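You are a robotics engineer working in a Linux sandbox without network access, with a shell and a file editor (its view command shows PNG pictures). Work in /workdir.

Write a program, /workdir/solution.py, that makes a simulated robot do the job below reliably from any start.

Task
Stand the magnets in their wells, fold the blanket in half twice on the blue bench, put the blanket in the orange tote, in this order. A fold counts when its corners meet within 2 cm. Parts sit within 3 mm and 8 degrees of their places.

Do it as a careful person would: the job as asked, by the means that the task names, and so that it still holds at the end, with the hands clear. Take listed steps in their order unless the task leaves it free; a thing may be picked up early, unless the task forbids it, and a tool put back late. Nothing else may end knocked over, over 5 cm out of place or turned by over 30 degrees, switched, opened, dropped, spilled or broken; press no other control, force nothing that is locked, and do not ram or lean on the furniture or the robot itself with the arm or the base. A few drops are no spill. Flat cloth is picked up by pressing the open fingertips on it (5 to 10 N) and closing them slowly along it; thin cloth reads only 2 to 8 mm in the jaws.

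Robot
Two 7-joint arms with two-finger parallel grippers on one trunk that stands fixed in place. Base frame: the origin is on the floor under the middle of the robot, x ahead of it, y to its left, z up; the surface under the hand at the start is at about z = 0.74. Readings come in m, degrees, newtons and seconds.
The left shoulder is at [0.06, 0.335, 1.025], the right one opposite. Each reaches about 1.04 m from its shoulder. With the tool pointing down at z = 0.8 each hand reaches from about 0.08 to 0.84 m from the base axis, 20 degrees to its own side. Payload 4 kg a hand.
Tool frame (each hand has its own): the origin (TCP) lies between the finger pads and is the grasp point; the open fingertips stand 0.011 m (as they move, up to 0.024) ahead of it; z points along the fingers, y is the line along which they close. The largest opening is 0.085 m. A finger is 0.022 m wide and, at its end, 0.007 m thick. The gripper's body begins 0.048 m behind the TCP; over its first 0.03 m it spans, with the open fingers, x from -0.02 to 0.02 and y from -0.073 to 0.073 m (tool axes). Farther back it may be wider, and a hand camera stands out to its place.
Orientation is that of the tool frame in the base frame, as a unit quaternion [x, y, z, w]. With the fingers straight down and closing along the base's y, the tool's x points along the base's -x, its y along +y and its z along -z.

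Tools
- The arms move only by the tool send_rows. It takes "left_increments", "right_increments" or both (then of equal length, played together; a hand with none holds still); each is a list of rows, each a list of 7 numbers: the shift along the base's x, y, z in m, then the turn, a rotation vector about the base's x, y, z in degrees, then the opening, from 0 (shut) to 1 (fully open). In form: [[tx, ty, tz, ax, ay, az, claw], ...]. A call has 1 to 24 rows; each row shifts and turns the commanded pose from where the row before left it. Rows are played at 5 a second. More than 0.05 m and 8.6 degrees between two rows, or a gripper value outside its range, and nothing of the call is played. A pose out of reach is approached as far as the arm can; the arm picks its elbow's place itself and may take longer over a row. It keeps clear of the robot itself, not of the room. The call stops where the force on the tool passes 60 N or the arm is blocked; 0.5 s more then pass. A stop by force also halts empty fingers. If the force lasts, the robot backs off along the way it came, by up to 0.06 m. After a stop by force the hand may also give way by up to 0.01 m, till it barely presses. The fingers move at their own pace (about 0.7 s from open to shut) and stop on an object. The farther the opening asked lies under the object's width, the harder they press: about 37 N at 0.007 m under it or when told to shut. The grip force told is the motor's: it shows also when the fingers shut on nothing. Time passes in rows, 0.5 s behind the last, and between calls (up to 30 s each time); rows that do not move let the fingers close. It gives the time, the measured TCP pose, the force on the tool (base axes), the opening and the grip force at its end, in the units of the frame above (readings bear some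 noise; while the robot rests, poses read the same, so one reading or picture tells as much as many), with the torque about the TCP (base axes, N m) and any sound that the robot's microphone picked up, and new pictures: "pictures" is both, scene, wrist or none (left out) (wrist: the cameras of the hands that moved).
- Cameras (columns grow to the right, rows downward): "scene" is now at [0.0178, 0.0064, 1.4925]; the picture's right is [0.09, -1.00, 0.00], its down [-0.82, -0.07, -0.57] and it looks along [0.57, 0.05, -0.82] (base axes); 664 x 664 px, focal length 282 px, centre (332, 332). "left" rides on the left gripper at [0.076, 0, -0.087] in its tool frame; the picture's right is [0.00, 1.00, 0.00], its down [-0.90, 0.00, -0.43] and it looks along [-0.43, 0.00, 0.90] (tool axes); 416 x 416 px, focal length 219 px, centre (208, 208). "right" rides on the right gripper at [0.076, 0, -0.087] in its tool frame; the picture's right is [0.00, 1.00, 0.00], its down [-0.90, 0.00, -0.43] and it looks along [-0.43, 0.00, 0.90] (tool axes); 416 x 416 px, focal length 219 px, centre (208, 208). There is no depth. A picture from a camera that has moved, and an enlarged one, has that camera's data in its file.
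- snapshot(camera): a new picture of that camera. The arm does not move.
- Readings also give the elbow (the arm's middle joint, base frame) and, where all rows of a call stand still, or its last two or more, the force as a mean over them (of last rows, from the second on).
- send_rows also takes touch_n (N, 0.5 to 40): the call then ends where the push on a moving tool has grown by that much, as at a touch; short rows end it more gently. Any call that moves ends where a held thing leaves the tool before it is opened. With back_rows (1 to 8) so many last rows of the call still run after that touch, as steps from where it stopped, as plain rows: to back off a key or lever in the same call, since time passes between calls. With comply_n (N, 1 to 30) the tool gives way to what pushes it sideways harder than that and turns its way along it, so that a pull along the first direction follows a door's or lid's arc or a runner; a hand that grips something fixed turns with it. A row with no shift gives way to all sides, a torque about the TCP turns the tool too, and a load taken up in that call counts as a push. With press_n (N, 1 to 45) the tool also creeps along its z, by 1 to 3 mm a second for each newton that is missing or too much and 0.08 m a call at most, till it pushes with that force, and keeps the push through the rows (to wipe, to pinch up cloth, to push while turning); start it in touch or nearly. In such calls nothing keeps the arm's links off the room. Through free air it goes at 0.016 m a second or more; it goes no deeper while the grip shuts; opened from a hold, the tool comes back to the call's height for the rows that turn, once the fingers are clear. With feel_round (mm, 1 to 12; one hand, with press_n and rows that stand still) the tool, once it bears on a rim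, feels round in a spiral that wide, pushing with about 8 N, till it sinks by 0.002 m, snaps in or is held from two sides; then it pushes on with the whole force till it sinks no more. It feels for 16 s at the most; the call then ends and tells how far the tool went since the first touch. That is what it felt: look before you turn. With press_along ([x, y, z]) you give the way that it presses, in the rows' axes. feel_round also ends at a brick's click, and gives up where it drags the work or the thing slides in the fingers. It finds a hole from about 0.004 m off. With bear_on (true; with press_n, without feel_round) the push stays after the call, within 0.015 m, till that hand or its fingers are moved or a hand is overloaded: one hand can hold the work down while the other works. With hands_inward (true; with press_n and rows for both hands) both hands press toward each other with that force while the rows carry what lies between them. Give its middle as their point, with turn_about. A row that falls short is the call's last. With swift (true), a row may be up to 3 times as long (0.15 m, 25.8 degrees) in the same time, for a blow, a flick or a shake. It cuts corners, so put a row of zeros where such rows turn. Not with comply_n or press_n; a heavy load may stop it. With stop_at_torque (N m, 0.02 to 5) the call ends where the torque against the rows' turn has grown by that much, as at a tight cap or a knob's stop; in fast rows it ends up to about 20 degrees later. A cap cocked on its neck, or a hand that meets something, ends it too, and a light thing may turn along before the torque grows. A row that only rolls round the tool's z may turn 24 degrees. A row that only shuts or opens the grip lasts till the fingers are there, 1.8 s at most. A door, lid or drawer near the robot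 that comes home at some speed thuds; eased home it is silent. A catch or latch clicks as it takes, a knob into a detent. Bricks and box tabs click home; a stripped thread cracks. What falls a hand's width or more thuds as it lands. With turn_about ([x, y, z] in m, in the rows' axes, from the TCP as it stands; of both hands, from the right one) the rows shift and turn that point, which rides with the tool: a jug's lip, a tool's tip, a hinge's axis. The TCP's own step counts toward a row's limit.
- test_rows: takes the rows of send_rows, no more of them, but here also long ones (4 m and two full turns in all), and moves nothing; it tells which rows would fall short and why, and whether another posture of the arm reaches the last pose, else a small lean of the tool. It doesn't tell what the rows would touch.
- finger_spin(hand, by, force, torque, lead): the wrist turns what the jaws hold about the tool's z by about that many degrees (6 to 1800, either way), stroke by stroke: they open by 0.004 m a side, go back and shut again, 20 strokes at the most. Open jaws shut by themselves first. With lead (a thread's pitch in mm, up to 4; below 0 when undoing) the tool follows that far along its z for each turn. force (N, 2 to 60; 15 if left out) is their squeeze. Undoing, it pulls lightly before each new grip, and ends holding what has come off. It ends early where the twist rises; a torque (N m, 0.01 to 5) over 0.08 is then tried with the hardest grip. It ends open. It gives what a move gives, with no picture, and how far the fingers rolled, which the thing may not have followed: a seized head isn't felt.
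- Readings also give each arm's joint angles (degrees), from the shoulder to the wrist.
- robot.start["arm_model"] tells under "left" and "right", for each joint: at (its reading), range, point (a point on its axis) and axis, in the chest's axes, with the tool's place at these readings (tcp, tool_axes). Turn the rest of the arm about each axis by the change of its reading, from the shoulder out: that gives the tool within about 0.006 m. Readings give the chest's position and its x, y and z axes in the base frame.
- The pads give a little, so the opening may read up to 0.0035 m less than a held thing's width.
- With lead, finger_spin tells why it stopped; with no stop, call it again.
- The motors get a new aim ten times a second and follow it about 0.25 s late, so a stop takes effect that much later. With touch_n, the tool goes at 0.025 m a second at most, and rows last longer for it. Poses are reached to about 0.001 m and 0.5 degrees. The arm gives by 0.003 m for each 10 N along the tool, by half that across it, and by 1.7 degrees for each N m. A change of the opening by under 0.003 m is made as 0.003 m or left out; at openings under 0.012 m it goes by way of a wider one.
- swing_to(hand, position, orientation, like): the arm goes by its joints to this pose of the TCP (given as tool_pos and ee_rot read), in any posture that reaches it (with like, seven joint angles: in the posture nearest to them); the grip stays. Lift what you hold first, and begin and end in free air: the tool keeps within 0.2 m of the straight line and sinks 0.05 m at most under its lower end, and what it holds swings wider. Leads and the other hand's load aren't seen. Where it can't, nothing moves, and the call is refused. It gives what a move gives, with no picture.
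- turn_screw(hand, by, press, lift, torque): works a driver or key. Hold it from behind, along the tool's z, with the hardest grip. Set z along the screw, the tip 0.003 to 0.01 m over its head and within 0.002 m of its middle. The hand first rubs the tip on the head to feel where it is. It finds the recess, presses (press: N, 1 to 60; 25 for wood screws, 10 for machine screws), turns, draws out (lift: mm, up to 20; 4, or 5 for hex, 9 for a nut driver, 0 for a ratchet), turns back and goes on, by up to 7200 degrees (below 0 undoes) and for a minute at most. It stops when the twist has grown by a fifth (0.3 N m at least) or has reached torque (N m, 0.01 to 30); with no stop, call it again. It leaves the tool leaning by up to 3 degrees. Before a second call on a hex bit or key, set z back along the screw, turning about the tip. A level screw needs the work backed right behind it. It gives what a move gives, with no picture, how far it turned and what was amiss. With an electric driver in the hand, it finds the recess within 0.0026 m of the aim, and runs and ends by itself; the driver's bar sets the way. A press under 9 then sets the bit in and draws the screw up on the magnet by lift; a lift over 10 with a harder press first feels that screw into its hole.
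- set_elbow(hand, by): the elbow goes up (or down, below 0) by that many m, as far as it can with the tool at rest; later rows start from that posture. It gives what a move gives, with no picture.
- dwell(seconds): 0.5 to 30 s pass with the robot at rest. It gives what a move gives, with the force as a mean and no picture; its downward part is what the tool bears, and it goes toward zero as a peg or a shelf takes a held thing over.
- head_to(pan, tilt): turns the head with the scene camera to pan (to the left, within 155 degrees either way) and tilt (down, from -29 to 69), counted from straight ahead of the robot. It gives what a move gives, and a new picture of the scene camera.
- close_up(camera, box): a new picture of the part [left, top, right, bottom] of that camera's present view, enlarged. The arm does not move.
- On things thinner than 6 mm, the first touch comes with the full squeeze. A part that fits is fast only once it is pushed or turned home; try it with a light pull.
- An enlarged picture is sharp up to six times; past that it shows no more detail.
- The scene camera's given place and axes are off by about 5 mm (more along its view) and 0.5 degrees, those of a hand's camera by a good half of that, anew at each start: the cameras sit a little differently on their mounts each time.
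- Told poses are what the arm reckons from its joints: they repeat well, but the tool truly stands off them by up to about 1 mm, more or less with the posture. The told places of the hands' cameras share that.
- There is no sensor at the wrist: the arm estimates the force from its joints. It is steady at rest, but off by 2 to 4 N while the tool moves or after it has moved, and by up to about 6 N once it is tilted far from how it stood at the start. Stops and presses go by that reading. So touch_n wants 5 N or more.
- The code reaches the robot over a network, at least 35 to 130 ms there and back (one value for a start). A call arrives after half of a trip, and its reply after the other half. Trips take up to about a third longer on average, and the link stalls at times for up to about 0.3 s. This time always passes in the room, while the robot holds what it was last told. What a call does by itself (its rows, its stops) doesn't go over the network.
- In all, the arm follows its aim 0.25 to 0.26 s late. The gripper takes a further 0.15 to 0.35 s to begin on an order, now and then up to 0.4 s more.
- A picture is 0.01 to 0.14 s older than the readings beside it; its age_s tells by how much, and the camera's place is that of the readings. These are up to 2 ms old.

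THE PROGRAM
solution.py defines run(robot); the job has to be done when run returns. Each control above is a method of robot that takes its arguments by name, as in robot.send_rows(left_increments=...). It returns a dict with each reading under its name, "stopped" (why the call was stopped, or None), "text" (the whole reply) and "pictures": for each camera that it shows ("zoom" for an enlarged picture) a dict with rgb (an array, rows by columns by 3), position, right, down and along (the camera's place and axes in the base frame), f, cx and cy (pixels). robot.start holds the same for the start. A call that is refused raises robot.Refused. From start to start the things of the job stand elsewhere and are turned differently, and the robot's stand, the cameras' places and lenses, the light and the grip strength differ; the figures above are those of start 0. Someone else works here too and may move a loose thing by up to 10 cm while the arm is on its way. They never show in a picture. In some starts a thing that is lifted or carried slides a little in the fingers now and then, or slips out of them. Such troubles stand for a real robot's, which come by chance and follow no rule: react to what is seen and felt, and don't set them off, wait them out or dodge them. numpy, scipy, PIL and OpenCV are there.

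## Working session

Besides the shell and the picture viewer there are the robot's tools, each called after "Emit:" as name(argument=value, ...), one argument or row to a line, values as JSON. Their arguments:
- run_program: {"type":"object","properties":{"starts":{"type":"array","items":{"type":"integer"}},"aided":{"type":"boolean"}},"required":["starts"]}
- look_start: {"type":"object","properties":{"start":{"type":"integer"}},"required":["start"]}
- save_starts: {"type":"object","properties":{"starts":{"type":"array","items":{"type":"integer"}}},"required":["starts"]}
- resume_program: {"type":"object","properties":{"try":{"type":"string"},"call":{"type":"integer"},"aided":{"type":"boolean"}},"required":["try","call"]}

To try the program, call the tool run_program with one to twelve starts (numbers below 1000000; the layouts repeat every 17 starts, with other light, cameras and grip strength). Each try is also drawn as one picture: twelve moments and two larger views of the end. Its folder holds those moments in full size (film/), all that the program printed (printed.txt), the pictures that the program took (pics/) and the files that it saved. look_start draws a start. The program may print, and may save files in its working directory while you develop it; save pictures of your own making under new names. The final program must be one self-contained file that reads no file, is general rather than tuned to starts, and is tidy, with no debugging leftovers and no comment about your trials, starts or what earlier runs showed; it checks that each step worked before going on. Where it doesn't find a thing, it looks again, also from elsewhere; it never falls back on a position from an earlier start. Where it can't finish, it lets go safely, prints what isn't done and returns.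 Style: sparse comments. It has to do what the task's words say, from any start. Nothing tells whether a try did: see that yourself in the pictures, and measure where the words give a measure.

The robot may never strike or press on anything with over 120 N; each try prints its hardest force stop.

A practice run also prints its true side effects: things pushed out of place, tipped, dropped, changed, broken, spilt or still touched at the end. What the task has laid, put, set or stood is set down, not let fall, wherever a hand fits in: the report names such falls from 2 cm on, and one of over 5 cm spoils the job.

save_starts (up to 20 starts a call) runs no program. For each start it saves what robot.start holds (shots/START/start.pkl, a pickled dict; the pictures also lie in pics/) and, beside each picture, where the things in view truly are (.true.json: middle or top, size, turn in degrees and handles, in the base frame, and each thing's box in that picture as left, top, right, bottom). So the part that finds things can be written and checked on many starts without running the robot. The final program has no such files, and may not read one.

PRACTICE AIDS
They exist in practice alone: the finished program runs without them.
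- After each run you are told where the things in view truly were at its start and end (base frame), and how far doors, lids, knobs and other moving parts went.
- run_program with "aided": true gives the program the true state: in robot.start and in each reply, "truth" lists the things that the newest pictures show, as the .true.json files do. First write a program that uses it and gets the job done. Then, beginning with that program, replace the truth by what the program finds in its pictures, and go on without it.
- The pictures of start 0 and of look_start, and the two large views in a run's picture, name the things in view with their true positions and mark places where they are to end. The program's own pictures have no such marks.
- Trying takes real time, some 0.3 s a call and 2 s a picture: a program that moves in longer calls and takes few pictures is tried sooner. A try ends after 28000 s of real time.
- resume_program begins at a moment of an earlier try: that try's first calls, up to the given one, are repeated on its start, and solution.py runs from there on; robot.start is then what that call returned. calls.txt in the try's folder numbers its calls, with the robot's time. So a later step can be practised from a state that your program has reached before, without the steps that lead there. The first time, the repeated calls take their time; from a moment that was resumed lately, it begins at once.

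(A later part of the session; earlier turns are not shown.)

View /workdir/v/a.png

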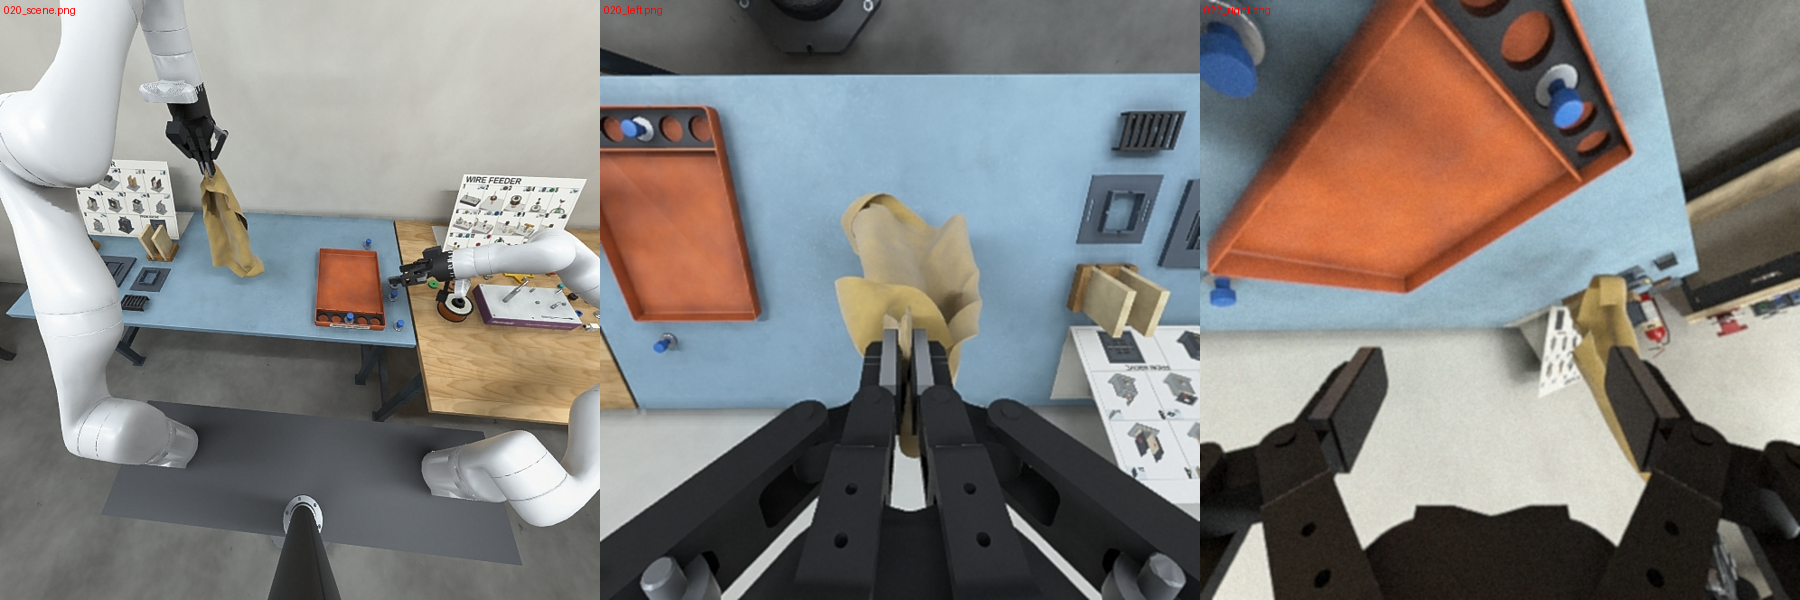

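```bash
cd /workdir; cat > dev/base1.py <<'EOF'
import math, time, pickle
import numpy as np
import cv2
from scipy.spatial.transform import Rotation as Rot, Slerp

UP = np.array([0, 0, 1.0])
HANDS = ('left', 'right')
np.set_printoptions(precision=3, suppress=True, linewidth=200)

def unit(v):
    v = np.asarray(v, float); return v / np.linalg.norm(v)
def heading(v): return math.degrees(math.atan2(v[1], v[0]))
def way(a): return np.array([math.cos(math.radians(a)), math.sin(math.radians(a)), 0.0])
def at(p, z): return np.array([p[0], p[1], z])

def tool(az, tilt=0.0):
    f = way(az); t = math.radians(tilt)
    z = f * math.sin(t) - UP * math.cos(t)
    x = f * math.cos(t) + UP * math.sin(t)
    return Rot.from_matrix(np.c_[x, np.cross(z, x), z])

SH = {'left': np.array([0.06, 0.335, 1.025]), 'right': np.array([0.06, -0.335, 1.025])}
def other(h): return 'left' if h == 'right' else 'right'
def natural(h, p, least=0, reach=0.68):
    az = heading(np.asarray(p) - SH[h])
    for tilt in range(least, 100, 2):
        R = tool(az, tilt)
        if np.linalg.norm(p - R.apply([0, 0, 0.333]) - SH[h]) < reach: break
    return R

class Bot:
    def __init__(s, robot):
        s.r = robot
        s.last = robot.start
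        s.claw = {h: min(1.0, robot.start[h + '_finger_gap'] / 0.085) for h in HANDS}
        for h in s.claw:
            if robot.start[h + '_grasp_force'] > 10: s.claw[h] = 0
        s.n = 0
        s.tr = {}
        s.note(robot.start)
    def note(s, r):
        for t in r.get('truth') or []: s.tr[t['name']] = t
    def pos(s, h): return np.array(s.last[h + '_tool_pos'], float)
    def rot(s, h): return Rot.from_quat(s.last[h + '_ee_rot'])
    def tip(s, h): return s.pos(h) + s.rot(h).apply([0, 0, 0.024])
    def gap(s, h): return s.last[h + '_finger_gap']
    def corners(s): return np.array(s.tr['blanket']['own_corners'])
    def call(s, name, **k):
        t = time.time()
        r = getattr(s.r, name)(**k)
        if 'left_tool_pos' in r: s.last = r
        s.n += 1
        s.note(r)
        print(f'[{s.n}] {name} t={r.get("time")} real={time.time()-t:.1f}', r.get("stopped") or '',
              *(f'{h[0]}: {r.get(h+"_tool_pos")} F{r.get(h+"_ft_force")} gap {r.get(h+"_finger_gap")} g{r.get(h+"_grasp_force")}' for h in HANDS if 'time' in r))
        for l in r['text'].split('\n'):
            if not l.startswith(('left_', 'right_', 'time', 'chest', 'head pan', 'left joints', 'right joints', 'taken', 'stopped in')): print('     >', l)
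        return r
    def play(s, rows, pictures='none', **k):
        n = max(len(v) for v in rows.values())
        for i in range(0, n, 24):
            r = s.call('send_rows', pictures=pictures if i + 24 >= n else 'none', **{h + '_increments': v[i:i + 24] for h, v in rows.items()}, **k)
            if r['stopped']: break
        return r
    def path(s, step=0.04, turn=8.0, hold=0, ease=True, pictures='none', claw=None, **k):
        """each hand: list of (fingertip point, rotation)"""
        P = {}
        for h in HANDS:
            if h in k:
                pts = [(s.tip(h), s.rot(h))]
                for p, R in k.pop(h):
                    pts.append((pts[-1][0] if p is None else np.asarray(p, float), pts[-1][1] if R is None else R))
                P[h] = pts
        s.claw.update(claw or {})
        m = len(next(iter(P.values())))
        cost = [max(max(np.linalg.norm(v[i + 1][0] - v[i][0]) / step, np.degrees((v[i + 1][1] * v[i][1].inv()).magnitude()) / turn) for v in P.values()) + 1e-6 for i in range(m - 1)]
        T = np.r_[0, np.cumsum(cost)]
        n = max(1, math.ceil(T[-1]))
        w = np.ones(n)
        if ease and n > 1: w = np.r_[0.25, 0.6, np.ones(n - 1), 0.6, 0.25]
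        u = np.r_[0, np.cumsum(w)] / w.sum() * T[-1]
        u = np.minimum(u, T[-1])
        rows = {}
        for h, v in P.items():
            R = Slerp(T, Rot.concatenate([r for _, r in v]))(u)
            X = np.stack([np.interp(u, T, [p[i] for p, _ in v]) for i in range(3)], 1) - R.apply([0, 0, 0.024])
            d = np.c_[np.diff(X, axis=0), (R[1:] * R[:-1].inv()).as_rotvec(degrees=True)]
            rows[h] = [list(map(float, x)) + [s.claw[h]] for x in d] + [[0] * 6 + [s.claw[h]]] * hold
        return s.play(rows, pictures, **k)
    def swing(s, h, p, R):
        q = list(s.last[h + '_joint angles']); q[6] = 0.0
        return s.call('swing_to', hand=h, position=list(map(float, p - R.apply([0, 0, 0.024]))), orientation=list(map(float, R.as_quat())), like=q)
    def pinch(s, h, p, R, opening=0.5, force=7, n=8, pictures='none'):
        s.path(**{h: [(at(p, 0.82), R), (at(p, 0.752), R)]}, claw={h: opening}, pictures=pictures)
        s.path(**{h: [(at(p, 0.725), R)]}, touch_n=6, ease=False)
        r = s.call('send_rows', **{h + '_increments': [[0] * 6 + [float(c)] for c in np.linspace(opening, 0, n)] + [[0] * 7] * 2}, press_n=force, press_along=[0, 0, -1], pictures=pictures)
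        s.claw[h] = 0
        return r
    def show(s):
        c = s.corners()
        print('   corners', c.tolist(), 'sides', np.linalg.norm(c - np.roll(c, -1, 0), axis=1), 'open', s.tr['blanket']['lies_open'], 'tips', s.tip('left'), s.tip('right'))
EOF
cat > dev/e2.py <<'EOF'
def run(robot):
    t0 = time.time()
    print('wall', time.strftime('%X'))
    b = Bot(robot)
    c = b.corners()
    tote = b.tr['tote']
    U = way(tote['yaw'] + 90); V = np.cross(UP, U); O = at(tote['centre'], 0.74)
    mid = O + 0.42 * V - 0.02 * U
    h = min(HANDS, key=lambda h: np.linalg.norm(SH[h] - mid))
    o = other(h)
    p = c[0] + 0.015 * U
    po = at(SH[o] + 0.5 * unit(at(O + (0.75 if o == 'left' else 0.0) * V - SH[o], 0)), 1.0)
    b.swing(o, po, natural(o, po, 30))
    R = natural(h, at(p, 0.74), 20)
    b.swing(h, at(p, 0.95), R)
    b.call('snapshot', camera=h)
    b.pinch(h, p, R, 0.5, pictures='wrist')
    top = at(mid, 1.40)
    b.path(**{h: [(at(p, 0.9), R), (at(mid, 1.1), natural(h, at(mid, 1.1), 45)), (top, natural(h, top, 80))]}, hold=3, pictures='scene')
    b.show()
    rows = []
    for i in range(3):
        rows += [[0, 0, 0.07, 0, 0, 0, 0], [0] * 7, [0, 0, -0.07, 0, 0, 0, 0], [0] * 7]
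    b.play({h: rows + [[0] * 7] * 4}, 'scene', swift=True)
    b.show()
    print('wall', time.strftime('%X'), time.time() - t0)
EOF
cat dev/base1.py dev/e2.py > solution.py
```

```text
(no output)
```

Emit:
run_program(
  starts=[0,2,4,9],
  aided=true,
)

```text
start 0: the program ran to its end; ended at 41 s after 8 calls; force stops 0; side effects: spark blanket is still touched; picture: runs/004_start0/film.png
truly, at the start (base frame, m): magnet middle [0.465, -0.28, 0.757], turned -68.0 degrees; magnet middle [0.524, -0.27, 0.757], turned -90.0 degrees; magnet middle [0.585, -0.275, 0.757], turned -85.0 degrees; magnet middle [0.642, -0.289, 0.757], turned -78.0 degrees; magnet middle [0.853, -0.202, 0.757], turned 141.0 degrees; blanket middle [0.613, 0.373, 0.76], its own corners [[0.459, 0.328, 0.741], [0.58, 0.3, 0.741], [0.656, 0.43, 0.741], [0.667, 0.32, 0.741]], 25% lying open; orange tote top [0.647, -0.115, 0.744], turned -90.0 degrees; small wire spool middle [0.55, -0.478, 0.769], turned -90.0 degrees; spool washer middle [0.66, -0.435, 0.745], turned -90.0 degrees; tote middle [0.62, -0.115, 0.756], turned -90.0 degrees; brake disc middle [0.66, -0.51, 0.745], turned -90.0 degrees; brake spring middle [0.71, -0.575, 0.75], turned -90.0 degrees
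truly, at the end (base frame, m): magnet middle [0.465, -0.28, 0.757], turned -68.0 degrees; magnet middle [0.524, -0.27, 0.757], turned -90.0 degrees; magnet middle [0.585, -0.275, 0.757], turned -85.0 degrees; magnet middle [0.642, -0.289, 0.757], turned -78.0 degrees; magnet middle [0.853, -0.202, 0.757], turned 141.0 degrees; blanket middle [0.615, 0.315, 1.212], its own corners [[0.599, 0.314, 1.39], [0.619, 0.265, 1.14], [0.595, 0.314, 0.948], [0.571, 0.259, 1.083]], 9% lying open; blue bench top [0.725, 0.384, 0.74], turned 90.0 degrees; orange tote top [0.647, -0.115, 0.744], turned -90.0 degrees; tote middle [0.62, -0.115, 0.756], turned -90.0 degrees; small wire spool middle [0.55, -0.478, 0.769], turned -90.0 degrees; spool washer middle [0.66, -0.435, 0.745], turned -90.0 degrees
wall 17:32:27
[1] swing_to t=9.6 real=8.0  l: [0.427, 0.1702, 1.0618] F[-0.1, 0.0, -0.4] gap 0.0852 g0.1 r: [0.5143, -0.1562, 1.0207] F[2.2, -0.2, 0.6] gap 0.0852 g0.0
[2] swing_to t=17.6 real=7.0  l: [0.4661, 0.3286, 0.9729] F[-0.1, 1.1, -0.9] gap 0.0852 g0.0 r: [0.5143, -0.1562, 1.0207] F[0.9, 0.0, 0.1] gap 0.0852 g0.0
[3] snapshot t=None real=1.1 
[4] send_rows t=20.1 real=4.2  l: [0.4654, 0.3281, 0.7742] F[0.5, 1.5, 0.0] gap 0.0428 g0.0 r: [0.5143, -0.1562, 1.0208] F[0.5, 0.0, -0.6] gap 0.0852 g0.1
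[5] send_rows t=21.6 real=4.4 stopped in row 1 (left hand): the force on the tool changed by as much as was asked; the commanded pose now lies on the row's line, as far along as the tool got l: [0.4666, 0.3276, 0.7657] F[-1.7, 1.1, 0.6] gap 0.0428 g0.1 r: [0.5143, -0.1562, 1.0208] F[0.4, -0.3, -0.5] gap 0.0852 g0.0
[6] send_rows t=31.2 real=75.7  l: [0.467, 0.3273, 0.7676] F[-1.6, 0.8, 6.9] gap 0.0056 g4.7 r: [0.5142, -0.1563, 1.0208] F[0.2, -0.5, -0.5] gap 0.0852 g0.1
[7] send_rows t=36.6 real=51.0  l: [0.5747, 0.3068, 1.4] F[-3.2, 1.2, 0.2] gap 0.0032 g36.6 r: [0.5144, -0.1562, 1.0207] F[0.6, -0.4, 0.1] gap 0.0852 g0.1
   corners [[0.599, 0.314, 1.389], [0.618, 0.266, 1.142], [0.607, 0.32, 0.949], [0.566, 0.253, 1.087]] sides [0.252 0.201 0.159 0.31 ] open 0.1 tips [0.598 0.306 1.396] [ 0.526 -0.152  1.   ]
[8] send_rows t=40.6 real=27.2  l: [0.5746, 0.3067, 1.3995] F[-2.8, 0.7, 0.4] gap 0.0032 g36.8 r: [0.5144, -0.1562, 1.0207] F[1.6, 0.0, 0.7] gap 0.0852 g0.0
   corners [[0.599, 0.314, 1.39], [0.619, 0.265, 1.14], [0.595, 0.314, 0.948], [0.571, 0.26, 1.083]] sides [0.256 0.2   0.147 0.313] open 0.09 tips [0.598 0.305 1.395] [ 0.526 -0.152  1.   ]
wall 17:35:26 178.66806650161743

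start 2: the program ran to its end; ended at 41 s after 8 calls; force stops 0; side effects: spark blanket is still touched; picture: runs/004_start2/film.png
truly, at the start (base frame, m): magnet middle [0.494, -0.23, 0.757], turned -92.0 degrees; magnet middle [0.55, -0.253, 0.757], turned 2.0 degrees; magnet middle [0.622, -0.236, 0.757], turned -80.0 degrees; magnet middle [0.886, -0.148, 0.757], turned -121.0 degrees; magnet middle [0.778, -0.253, 0.757], turned -119.0 degrees; blanket middle [0.64, 0.321, 0.765], its own corners [[0.501, 0.353, 0.741], [0.606, 0.287, 0.741], [0.72, 0.382, 0.741], [0.679, 0.27, 0.756]], 19% lying open; blue bench top [0.725, 0.434, 0.74], turned 90.0 degrees; orange tote top [0.648, -0.065, 0.744], turned -90.0 degrees; tote middle [0.62, -0.065, 0.756], turned -90.0 degrees; small wire spool middle [0.55, -0.428, 0.769], turned -90.0 degrees; spool washer middle [0.66, -0.385, 0.745], turned -90.0 degrees; brake disc middle [0.66, -0.46, 0.745], turned -90.0 degrees; brake spring middle [0.71, -0.525, 0.75], turned -90.0 degrees
truly, at the end (base frame, m): magnet middle [0.494, -0.23, 0.757], turned -92.0 degrees; magnet middle [0.55, -0.253, 0.757], turned 2.0 degrees; magnet middle [0.622, -0.236, 0.757], turned -80.0 degrees; magnet middle [0.886, -0.148, 0.757], turned -121.0 degrees; magnet middle [0.778, -0.253, 0.757], turned -119.0 degrees; blanket middle [0.621, 0.363, 1.221], its own corners [[0.595, 0.367, 1.38], [0.666, 0.335, 1.15], [0.618, 0.378, 0.963], [0.541, 0.389, 1.083]], 8% lying open; blue bench top [0.725, 0.434, 0.74], turned 90.0 degrees; orange tote top [0.648, -0.065, 0.744], turned -90.0 degrees; tote middle [0.62, -0.065, 0.756], turned -90.0 degrees; small wire spool middle [0.55, -0.428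, 0.769], turned -90.0 degrees; spool washer middle [0.66, -0.385, 0.745], turned -90.0 degrees
wall 17:32:27
[1] swing_to t=9.1 real=7.2  l: [0.4958, 0.2212, 1.0208] F[-0.3, -0.6, -0.2] gap 0.0851 g0.0 r: [0.4994, -0.123, 1.021] F[0.5, -2.0, -0.6] gap 0.0851 g0.2
[2] swing_to t=18.1 real=8.3  l: [0.5078, 0.3526, 0.9729] F[0.8, -0.7, 1.1] gap 0.0851 g0.1 r: [0.4993, -0.1231, 1.021] F[0.5, -2.0, 0.0] gap 0.0851 g0.0
[3] snapshot t=None real=1.1 
[4] send_rows t=20.9 real=6.8  l: [0.5077, 0.3526, 0.7736] F[1.5, 1.4, 2.3] gap 0.0424 g0.1 r: [0.4993, -0.1231, 1.0209] F[0.4, -2.1, 0.1] gap 0.0851 g0.0
[5] send_rows t=22.1 real=3.7 stopped in row 1 (left hand): the force on the tool changed by as much as was asked; the commanded pose now lies on the row's line, as far along as the tool got l: [0.5082, 0.3526, 0.7688] F[-0.2, 0.7, 3.4] gap 0.0424 g0.1 r: [0.4993, -0.1231, 1.021] F[0.3, -1.9, -0.1] gap 0.0851 g0.1
[6] send_rows t=30.9 real=59.5  l: [0.5081, 0.3523, 0.7701] F[0.0, -0.5, 7.2] gap 0.0076 g5.1 r: [0.4992, -0.1231, 1.021] F[0.1, -1.8, -0.2] gap 0.0851 g0.1
[7] send_rows t=36.9 real=58.1  l: [0.5761, 0.3547, 1.4027] F[-0.9, -1.4, -0.3] gap 0.0032 g23.5 r: [0.4993, -0.123, 1.021] F[0.6, -2.0, -0.2] gap 0.0851 g0.2
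   corners [[0.595, 0.366, 1.379], [0.665, 0.332, 1.15], [0.619, 0.371, 0.963], [0.541, 0.387, 1.083]] sides [0.242 0.196 0.144 0.302] open 0.07 tips [0.6   0.355 1.398] [ 0.51  -0.118  1.   ]
[8] send_rows t=40.9 real=27.6  l: [0.5765, 0.3551, 1.4031] F[0.8, -0.7, 0.0] gap 0.0032 g23.4 r: [0.4993, -0.1231, 1.021] F[0.8, -1.4, 0.0] gap 0.0851 g0.0
   corners [[0.595, 0.367, 1.38], [0.666, 0.335, 1.149], [0.617, 0.378, 0.963], [0.541, 0.39, 1.083]] sides [0.244 0.197 0.143 0.303] open 0.08 tips [0.6   0.356 1.399] [ 0.51  -0.118  1.   ]
wall 17:35:19 172.21416091918945

start 4: the program ran to its end; ended at 32 s after 8 calls; force stops 0; side effects: spark blanket is still touched; picture: runs/004_start4/film.png
truly, at the start (base frame, m): magnet middle [0.118, -0.632, 0.757], turned -135.0 degrees; magnet middle [0.089, -0.683, 0.757], turned 15.0 degrees; magnet middle [0.174, -0.711, 0.757], turned -128.0 degrees; magnet middle [0.056, -0.618, 0.757], turned 143.0 degrees; magnet middle [0.293, -0.823, 0.757], turned 54.0 degrees; blanket middle [0.622, -0.399, 0.764], its own corners [[0.52, -0.291, 0.741], [0.562, -0.413, 0.741], [0.712, -0.373, 0.751], [0.617, -0.429, 0.775]], 20% lying open; blue bench top [0.749, -0.347, 0.74], turned 45.0 degrees; orange tote top [0.341, -0.645, 0.744], turned -135.0 degrees; small wire spool middle [0.015, -0.833, 0.769], turned -135.0 degrees; spool washer middle [0.124, -0.88, 0.745], turned -135.0 degrees; tote middle [0.322, -0.626, 0.756], turned -135.0 degrees; brake disc middle [0.071, -0.933, 0.745], turned -135.0 degrees
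truly, at the end (base frame, m): magnet middle [0.174, -0.711, 0.757], turned -128.0 degrees; magnet middle [0.293, -0.823, 0.757], turned 54.0 degrees; blanket middle [0.625, -0.322, 1.205], its own corners [[0.62, -0.308, 1.373], [0.585, -0.323, 1.121], [0.644, -0.263, 0.988], [0.554, -0.311, 1.1]], 9% lying open; blue bench top [0.749, -0.347, 0.74], turned 45.0 degrees; orange tote top [0.341, -0.645, 0.744], turned -135.0 degrees; fire grate middle [0.764, 0.014, 0.752], turned -45.0 degrees
wall 17:32:27
[1] swing_to t=6.5 real=5.2  l: [0.4889, 0.1022, 1.0206] F[0.7, -3.1, -1.1] gap 0.0852 g0.1 r: [0.0618, -0.6763, 1.0526] F[0.5, 0.1, 0.2] gap 0.0852 g0.0
[2] swing_to t=10.8 real=4.8  l: [0.4889, 0.1022, 1.0205] F[0.4, -2.0, -1.6] gap 0.0852 g0.1 r: [0.5223, -0.3017, 0.9726] F[-0.8, -0.3, 0.5] gap 0.0852 g0.1
[3] snapshot t=None real=0.7 
[4] send_rows t=13.0 real=4.3  l: [0.4889, 0.1021, 1.0204] F[-0.1, -2.0, -1.8] gap 0.0852 g0.1 r: [0.5223, -0.3027, 0.7746] F[-2.1, 0.4, 1.5] gap 0.0432 g0.1
[5] send_rows t=14.4 real=5.4 stopped in row 1 (right hand): the force on the tool changed by as much as was asked; the commanded pose now lies on the row's line, as far along as the tool got l: [0.4888, 0.1021, 1.0205] F[0.0, -2.0, -1.7] gap 0.0852 g0.2 r: [0.5234, -0.3022, 0.7653] F[-2.4, -0.1, 4.7] gap 0.0432 g0.1
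[6] send_rows t=23.1 real=50.3  l: [0.4888, 0.1022, 1.0206] F[0.0, -2.1, -1.7] gap 0.0852 g0.0 r: [0.5231, -0.3024, 0.7674] F[-1.7, -0.6, 6.9] gap 0.0068 g7.5
[7] send_rows t=28.4 real=53.8  l: [0.4889, 0.1021, 1.0205] F[-0.2, -2.8, -1.6] gap 0.0852 g0.0 r: [0.5808, -0.3149, 1.402] F[-4.8, 0.8, 2.3] gap 0.0032 g28.5
   corners [[0.619, -0.306, 1.373], [0.585, -0.311, 1.122], [0.617, -0.273, 1.006], [0.561, -0.309, 1.102]] sides [0.253 0.126 0.117 0.277] open 0.08 tips [0.499 0.096 1.   ] [ 0.604 -0.314  1.398]
[8] send_rows t=32.4 real=30.9  l: [0.4889, 0.1021, 1.0205] F[0.9, -2.4, -0.5] gap 0.0852 g0.2 r: [0.5807, -0.3154, 1.4017] F[-4.9, 0.3, 2.9] gap 0.0032 g29.1
   corners [[0.62, -0.308, 1.373], [0.586, -0.322, 1.121], [0.643, -0.263, 0.988], [0.554, -0.311, 1.1]] sides [0.255 0.156 0.151 0.281] open 0.09 tips [0.499 0.096 1.   ] [ 0.604 -0.315  1.398]
wall 17:35:02 155.4448640346527

start 9: the program ran to its end; ended at 32 s after 8 calls; force stops 0; side effects: spark blanket is still touched; picture: runs/004_start9/film.png
truly, at the start (base frame, m): magnet middle [0.514, -0.682, 0.757], turned -70.0 degrees; magnet middle [0.336, -0.682, 0.757], turned 54.0 degrees; magnet middle [0.782, -0.639, 0.757], turned -75.0 degrees; magnet middle [0.451, -0.679, 0.757], turned 142.0 degrees; magnet middle [0.697, -0.604, 0.757], turned -121.0 degrees; blanket middle [0.542, -0.132, 0.761], its own corners [[0.39, -0.113, 0.741], [0.503, -0.157, 0.741], [0.607, -0.084, 0.741], [0.527, -0.178, 0.744]], 23% lying open; blue bench top [0.575, -0.016, 0.74], turned 90.0 degrees; orange tote top [0.497, -0.515, 0.744], turned -90.0 degrees; tote middle [0.47, -0.515, 0.756], turned -90.0 degrees; fire grate middle [0.33, 0.25, 0.752], turned 0.0 degrees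; spool washer middle [0.51, -0.835, 0.745], turned -90.0 degrees; flue top middle [0.45, 0.247, 0.75], turned -90.0 degrees; firebrick liner middle [0.59, 0.224, 0.803], turned -90.0 degrees; small wire spool middle [0.4, -0.878, 0.769], turned -90.0 degrees; firebrick liner middle [0.59, 0.276, 0.803], turned -90.0 degrees; brake disc middle [0.51, -0.91, 0.745], turned -90.0 degrees
truly, at the end (base frame, m): magnet middle [0.514, -0.682, 0.757], turned -70.0 degrees; magnet middle [0.336, -0.682, 0.757], turned 54.0 degrees; magnet middle [0.782, -0.639, 0.757], turned -75.0 degrees; magnet middle [0.451, -0.679, 0.757], turned 142.0 degrees; magnet middle [0.697, -0.604, 0.757], turned -121.0 degrees; blanket middle [0.473, -0.095, 1.233], its own corners [[0.448, -0.082, 1.4], [0.433, -0.116, 1.141], [0.51, -0.04, 0.974], [0.503, -0.073, 1.136]], 8% lying open; blue bench top [0.575, -0.016, 0.74], turned 90.0 degrees; orange tote top [0.497, -0.515, 0.744], turned -90.0 degrees; firebrick liner middle [0.59, 0.224, 0.803], turned -90.0 degrees; firebrick liner middle [0.59, 0.276, 0.803], turned -90.0 degrees; liner comb middle [0.59, 0.25, 0.752], turned -90.0 degrees; flue top middle [0.45, 0.247, 0.75], turned -90.0 degrees; fire grate middle [0.33, 0.25, 0.752], turned 0.0 degrees; burner foot plate middle [0.475, 0.425, 0.746], turned -90.0 degrees; leaflet middle [0.774, 0.425, 0.873], turned -90.0 degrees; window plate middle [0.55, 0.556, 0.801], turned 0.0 degrees
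wall 17:32:27
[1] swing_to t=6.7 real=5.6  l: [0.5341, 0.2189, 1.0207] F[1.7, -0.2, 1.5] gap 0.0852 g0.1 r: [0.4466, -0.6151, 1.0524] F[-0.4, -0.3, 1.3] gap 0.0852 g0.1
[2] swing_to t=14.2 real=7.4  l: [0.5342, 0.22, 1.021] F[1.8, 1.5, -0.4] gap 0.0852 g0.0 r: [0.3979, -0.1173, 0.9729] F[-0.3, 0.2, 1.2] gap 0.0852 g0.1
[3] snapshot t=None real=1.1 
[4] send_rows t=16.6 real=4.5  l: [0.5342, 0.22, 1.021] F[1.5, 1.3, -0.5] gap 0.0852 g0.0 r: [0.3982, -0.1174, 0.7736] F[0.0, -0.7, 1.4] gap 0.0429 g0.1
[5] send_rows t=18.0 real=4.6 stopped in row 1 (right hand): the force on the tool changed by as much as was asked; the commanded pose now lies on the row's line, as far along as the tool got l: [0.5342, 0.22, 1.021] F[2.0, 1.8, -0.9] gap 0.0852 g0.0 r: [0.3989, -0.1171, 0.7656] F[-1.6, -0.3, 3.8] gap 0.0429 g0.1
[6] send_rows t=22.6 real=17.5  l: [0.5341, 0.22, 1.021] F[1.9, 1.8, -0.9] gap 0.0852 g0.2 r: [0.399, -0.1174, 0.7677] F[-1.6, -0.3, 8.2] gap 0.0033 g42.5
[7] send_rows t=27.8 real=56.5  l: [0.5342, 0.22, 1.021] F[0.7, -0.5, -0.3] gap 0.0852 g0.0 r: [0.4291, -0.1074, 1.4017] F[-2.0, 1.1, 0.5] gap 0.0027 g42.8
   corners [[0.448, -0.083, 1.399], [0.438, -0.111, 1.142], [0.504, -0.046, 0.974], [0.504, -0.078, 1.136]] sides [0.259 0.192 0.165 0.269] open 0.08 tips [0.546 0.217 1.   ] [ 0.449 -0.095  1.397]
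[8] send_rows t=31.8 real=37.3  l: [0.5342, 0.22, 1.021] F[1.6, 0.0, -2.7] gap 0.0852 g0.0 r: [0.4289, -0.1076, 1.4013] F[-2.1, 1.0, 1.8] gap 0.0027 g43.0
   corners [[0.448, -0.082, 1.4], [0.433, -0.115, 1.141], [0.509, -0.039, 0.974], [0.503, -0.073, 1.136]] sides [0.262 0.199 0.166 0.27 ] open 0.08 tips [0.546 0.217 1.   ] [ 0.449 -0.095  1.397]
wall 17:34:41 134.51177620887756
```

```bash
cd /workdir; ls runs; for d in $(ls -d runs/* | tail -4); do echo == $d; cut -c1-330 $d/printed.txt; done
```

```text
002_start4
003_start0
004_start0
004_start2
004_start4
004_start9
== runs/004_start0
wall 17:32:27
[1] swing_to t=9.6 real=8.0  l: [0.427, 0.1702, 1.0618] F[-0.1, 0.0, -0.4] gap 0.0852 g0.1 r: [0.5143, -0.1562, 1.0207] F[2.2, -0.2, 0.6] gap 0.0852 g0.0
[2] swing_to t=17.6 real=7.0  l: [0.4661, 0.3286, 0.9729] F[-0.1, 1.1, -0.9] gap 0.0852 g0.0 r: [0.5143, -0.1562, 1.0207] F[0.9, 0.0, 0.1] gap 0.0852 g0.0
[3] snapshot t=None real=1.1 
[4] send_rows t=20.1 real=4.2  l: [0.4654, 0.3281, 0.7742] F[0.5, 1.5, 0.0] gap 0.0428 g0.0 r: [0.5143, -0.1562, 1.0208] F[0.5, 0.0, -0.6] gap 0.0852 g0.1
[5] send_rows t=21.6 real=4.4 stopped in row 1 (left hand): the force on the tool changed by as much as was asked; the commanded pose now lies on the row's line, as far along as the tool got l: [0.4666, 0.3276, 0.7657] F[-1.7, 1.1, 0.6] gap 0.0428 g0.1 r: [0.5143, -0.1562, 1.0208] F[0.4, -0.3, -0.5] gap 0.0852 g0.0
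[6] send_rows t=31.2 real=75.7  l: [0.467, 0.3273, 0.7676] F[-1.6, 0.8, 6.9] gap 0.0056 g4.7 r: [0.5142, -0.1563, 1.0208] F[0.2, -0.5, -0.5] gap 0.0852 g0.1
[7] send_rows t=36.6 real=51.0  l: [0.5747, 0.3068, 1.4] F[-3.2, 1.2, 0.2] gap 0.0032 g36.6 r: [0.5144, -0.1562, 1.0207] F[0.6, -0.4, 0.1] gap 0.0852 g0.1
   corners [[0.599, 0.314, 1.389], [0.618, 0.266, 1.142], [0.607, 0.32, 0.949], [0.566, 0.253, 1.087]] sides [0.252 0.201 0.159 0.31 ] open 0.1 tips [0.598 0.306 1.396] [ 0.526 -0.152  1.   ]
[8] send_rows t=40.6 real=27.2  l: [0.5746, 0.3067, 1.3995] F[-2.8, 0.7, 0.4] gap 0.0032 g36.8 r: [0.5144, -0.1562, 1.0207] F[1.6, 0.0, 0.7] gap 0.0852 g0.0
   corners [[0.599, 0.314, 1.39], [0.619, 0.265, 1.14], [0.595, 0.314, 0.948], [0.571, 0.26, 1.083]] sides [0.256 0.2   0.147 0.313] open 0.09 tips [0.598 0.305 1.395] [ 0.526 -0.152  1.   ]
wall 17:35:26 178.66806650161743
== runs/004_start2
wall 17:32:27
[1] swing_to t=9.1 real=7.2  l: [0.4958, 0.2212, 1.0208] F[-0.3, -0.6, -0.2] gap 0.0851 g0.0 r: [0.4994, -0.123, 1.021] F[0.5, -2.0, -0.6] gap 0.0851 g0.2
[2] swing_to t=18.1 real=8.3  l: [0.5078, 0.3526, 0.9729] F[0.8, -0.7, 1.1] gap 0.0851 g0.1 r: [0.4993, -0.1231, 1.021] F[0.5, -2.0, 0.0] gap 0.0851 g0.0
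[3] snapshot t=None real=1.1 
[4] send_rows t=20.9 real=6.8  l: [0.5077, 0.3526, 0.7736] F[1.5, 1.4, 2.3] gap 0.0424 g0.1 r: [0.4993, -0.1231, 1.0209] F[0.4, -2.1, 0.1] gap 0.0851 g0.0
[5] send_rows t=22.1 real=3.7 stopped in row 1 (left hand): the force on the tool changed by as much as was asked; the commanded pose now lies on the row's line, as far along as the tool got l: [0.5082, 0.3526, 0.7688] F[-0.2, 0.7, 3.4] gap 0.0424 g0.1 r: [0.4993, -0.1231, 1.021] F[0.3, -1.9, -0.1] gap 0.0851 g0.1
[6] send_rows t=30.9 real=59.5  l: [0.5081, 0.3523, 0.7701] F[0.0, -0.5, 7.2] gap 0.0076 g5.1 r: [0.4992, -0.1231, 1.021] F[0.1, -1.8, -0.2] gap 0.0851 g0.1
[7] send_rows t=36.9 real=58.1  l: [0.5761, 0.3547, 1.4027] F[-0.9, -1.4, -0.3] gap 0.0032 g23.5 r: [0.4993, -0.123, 1.021] F[0.6, -2.0, -0.2] gap 0.0851 g0.2
   corners [[0.595, 0.366, 1.379], [0.665, 0.332, 1.15], [0.619, 0.371, 0.963], [0.541, 0.387, 1.083]] sides [0.242 0.196 0.144 0.302] open 0.07 tips [0.6   0.355 1.398] [ 0.51  -0.118  1.   ]
[8] send_rows t=40.9 real=27.6  l: [0.5765, 0.3551, 1.4031] F[0.8, -0.7, 0.0] gap 0.0032 g23.4 r: [0.4993, -0.1231, 1.021] F[0.8, -1.4, 0.0] gap 0.0851 g0.0
   corners [[0.595, 0.367, 1.38], [0.666, 0.335, 1.149], [0.617, 0.378, 0.963], [0.541, 0.39, 1.083]] sides [0.244 0.197 0.143 0.303] open 0.08 tips [0.6   0.356 1.399] [ 0.51  -0.118  1.   ]
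wall 17:35:19 172.21416091918945
== runs/004_start4
wall 17:32:27
[1] swing_to t=6.5 real=5.2  l: [0.4889, 0.1022, 1.0206] F[0.7, -3.1, -1.1] gap 0.0852 g0.1 r: [0.0618, -0.6763, 1.0526] F[0.5, 0.1, 0.2] gap 0.0852 g0.0
[2] swing_to t=10.8 real=4.8  l: [0.4889, 0.1022, 1.0205] F[0.4, -2.0, -1.6] gap 0.0852 g0.1 r: [0.5223, -0.3017, 0.9726] F[-0.8, -0.3, 0.5] gap 0.0852 g0.1
[3] snapshot t=None real=0.7 
[4] send_rows t=13.0 real=4.3  l: [0.4889, 0.1021, 1.0204] F[-0.1, -2.0, -1.8] gap 0.0852 g0.1 r: [0.5223, -0.3027, 0.7746] F[-2.1, 0.4, 1.5] gap 0.0432 g0.1
[5] send_rows t=14.4 real=5.4 stopped in row 1 (right hand): the force on the tool changed by as much as was asked; the commanded pose now lies on the row's line, as far along as the tool got l: [0.4888, 0.1021, 1.0205] F[0.0, -2.0, -1.7] gap 0.0852 g0.2 r: [0.5234, -0.3022, 0.7653] F[-2.4, -0.1, 4.7] gap 0.0432 g0.1
[6] send_rows t=23.1 real=50.3  l: [0.4888, 0.1022, 1.0206] F[0.0, -2.1, -1.7] gap 0.0852 g0.0 r: [0.5231, -0.3024, 0.7674] F[-1.7, -0.6, 6.9] gap 0.0068 g7.5
[7] send_rows t=28.4 real=53.8  l: [0.4889, 0.1021, 1.0205] F[-0.2, -2.8, -1.6] gap 0.0852 g0.0 r: [0.5808, -0.3149, 1.402] F[-4.8, 0.8, 2.3] gap 0.0032 g28.5
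   corners [[0.619, -0.306, 1.373], [0.585, -0.311, 1.122], [0.617, -0.273, 1.006], [0.561, -0.309, 1.102]] sides [0.253 0.126 0.117 0.277] open 0.08 tips [0.499 0.096 1.   ] [ 0.604 -0.314  1.398]
[8] send_rows t=32.4 real=30.9  l: [0.4889, 0.1021, 1.0205] F[0.9, -2.4, -0.5] gap 0.0852 g0.2 r: [0.5807, -0.3154, 1.4017] F[-4.9, 0.3, 2.9] gap 0.0032 g29.1
   corners [[0.62, -0.308, 1.373], [0.586, -0.322, 1.121], [0.643, -0.263, 0.988], [0.554, -0.311, 1.1]] sides [0.255 0.156 0.151 0.281] open 0.09 tips [0.499 0.096 1.   ] [ 0.604 -0.315  1.398]
wall 17:35:02 155.4448640346527
== runs/004_start9
wall 17:32:27
[1] swing_to t=6.7 real=5.6  l: [0.5341, 0.2189, 1.0207] F[1.7, -0.2, 1.5] gap 0.0852 g0.1 r: [0.4466, -0.6151, 1.0524] F[-0.4, -0.3, 1.3] gap 0.0852 g0.1
[2] swing_to t=14.2 real=7.4  l: [0.5342, 0.22, 1.021] F[1.8, 1.5, -0.4] gap 0.0852 g0.0 r: [0.3979, -0.1173, 0.9729] F[-0.3, 0.2, 1.2] gap 0.0852 g0.1
[3] snapshot t=None real=1.1 
[4] send_rows t=16.6 real=4.5  l: [0.5342, 0.22, 1.021] F[1.5, 1.3, -0.5] gap 0.0852 g0.0 r: [0.3982, -0.1174, 0.7736] F[0.0, -0.7, 1.4] gap 0.0429 g0.1
[5] send_rows t=18.0 real=4.6 stopped in row 1 (right hand): the force on the tool changed by as much as was asked; the commanded pose now lies on the row's line, as far along as the tool got l: [0.5342, 0.22, 1.021] F[2.0, 1.8, -0.9] gap 0.0852 g0.0 r: [0.3989, -0.1171, 0.7656] F[-1.6, -0.3, 3.8] gap 0.0429 g0.1
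[6] send_rows t=22.6 real=17.5  l: [0.5341, 0.22, 1.021] F[1.9, 1.8, -0.9] gap 0.0852 g0.2 r: [0.399, -0.1174, 0.7677] F[-1.6, -0.3, 8.2] gap 0.0033 g42.5
[7] send_rows t=27.8 real=56.5  l: [0.5342, 0.22, 1.021] F[0.7, -0.5, -0.3] gap 0.0852 g0.0 r: [0.4291, -0.1074, 1.4017] F[-2.0, 1.1, 0.5] gap 0.0027 g42.8
   corners [[0.448, -0.083, 1.399], [0.438, -0.111, 1.142], [0.504, -0.046, 0.974], [0.504, -0.078, 1.136]] sides [0.259 0.192 0.165 0.269] open 0.08 tips [0.546 0.217 1.   ] [ 0.449 -0.095  1.397]
[8] send_rows t=31.8 real=37.3  l: [0.5342, 0.22, 1.021] F[1.6, 0.0, -2.7] gap 0.0852 g0.0 r: [0.4289, -0.1076, 1.4013] F[-2.1, 1.0, 1.8] gap 0.0027 g43.0
   corners [[0.448, -0.082, 1.4], [0.433, -0.115, 1.141], [0.509, -0.039, 0.974], [0.503, -0.073, 1.136]] sides [0.262 0.199 0.166 0.27 ] open 0.08 tips [0.546 0.217 1.   ] [ 0.449 -0.095  1.397]
wall 17:34:41 134.51177620887756
```

```bash
cd /workdir; ls runs/004_start0/pics | tr '\n' ' '; python3 - <<'EOF'
from PIL import Image
import glob
W=Image.new('RGB',(1600,1000))
for i,s in enumerate([0,2,4,9]):
    f=sorted(glob.glob(f'runs/004_start{s}/pics/*scene.png'))[-1]
    W.paste(Image.open(f).crop((130,0,530,400)),(i*400,0))
    fs=[f for f in sorted(glob.glob(f'runs/004_start{s}/pics/*.png')) if 'scene' not in f and '000' not in f.split('/')[-1]]
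    W.paste(Image.open(fs[0]).resize((400,400)),(i*400,400))
    W.paste(Image.open(fs[1]).resize((200,200)),(i*400,800))
    W.paste(Image.open(fs[-1]).resize((200,200)),(i*400+200,800))
W.save('v/a.png')
EOF
```

```text
000_left.json 000_left.png 000_right.json 000_right.png 000_scene.json 000_scene.png 005_left.json 005_left.png 006_left.json 006_left.png 008_left.json 008_left.png 010_scene.json 010_scene.png 011_scene.json 011_scene.png 
```

View /workdir/v/a.png

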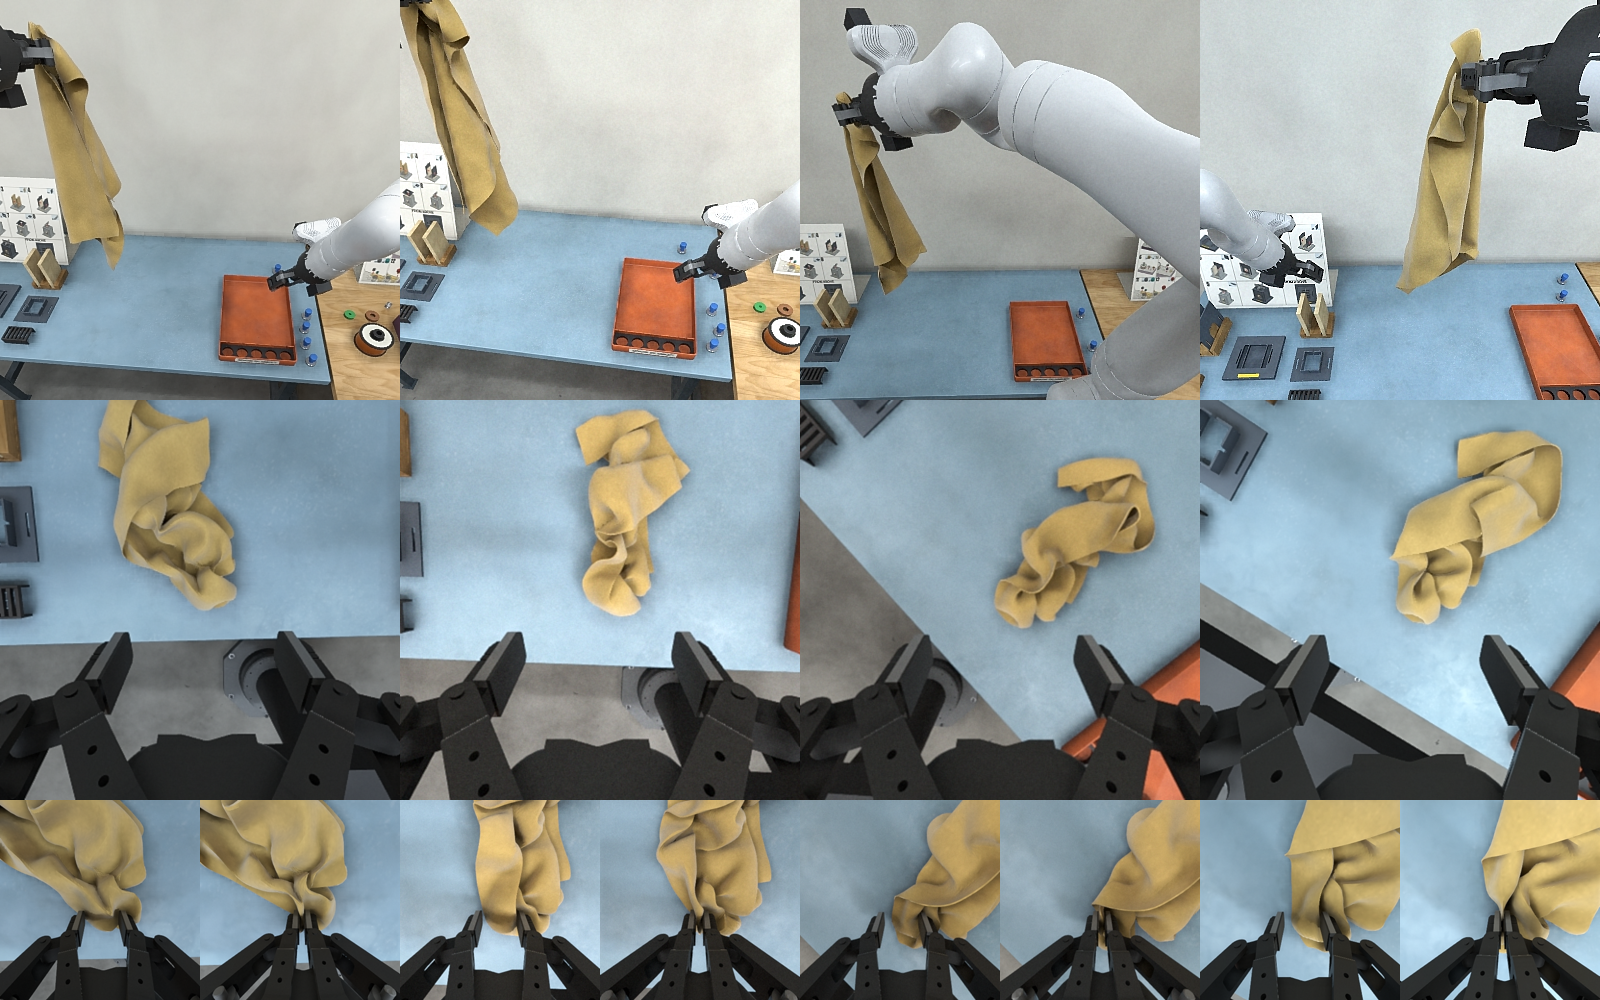

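```bash
cd /workdir; python3 - <<'EOF'
from PIL import Image
import glob, json, numpy as np
W=Image.new('RGB',(1500,750))
W.paste(Image.open(sorted(glob.glob('runs/004_start4/pics/*scene.png'))[-1]).crop((140,0,320,180)).resize((750,750),Image.LANCZOS),(0,0))
W.paste(Image.open(sorted(glob.glob('runs/004_start9/pics/*scene.png'))[-1]).crop((380,0,580,200)).resize((750,750),Image.LANCZOS),(750,0))
W.save('v/a.png')
for s in (4,9): print(open(sorted(glob.glob(f'runs/004_start{s}/pics/*scene.json'))[-1]).read())
EOF
```

```text
{"position": [-0.0005, -0.0586, 1.5012], "right": [-0.726, -0.6877, 0.0], "down": [-0.5153, 0.544, -0.6622], "along": [0.4554, -0.4808, -0.7493], "f": 274.7, "cx": 332.0, "cy": 332.0, "age_s": 0.041}
{"position": [0.0189, -0.002, 1.4935], "right": [-0.0268, -0.9996, 0.0], "down": [-0.8111, 0.0217, -0.5846], "along": [0.5844, -0.0157, -0.8113], "f": 277.5, "cx": 332.0, "cy": 332.0, "age_s": 0.041}
```

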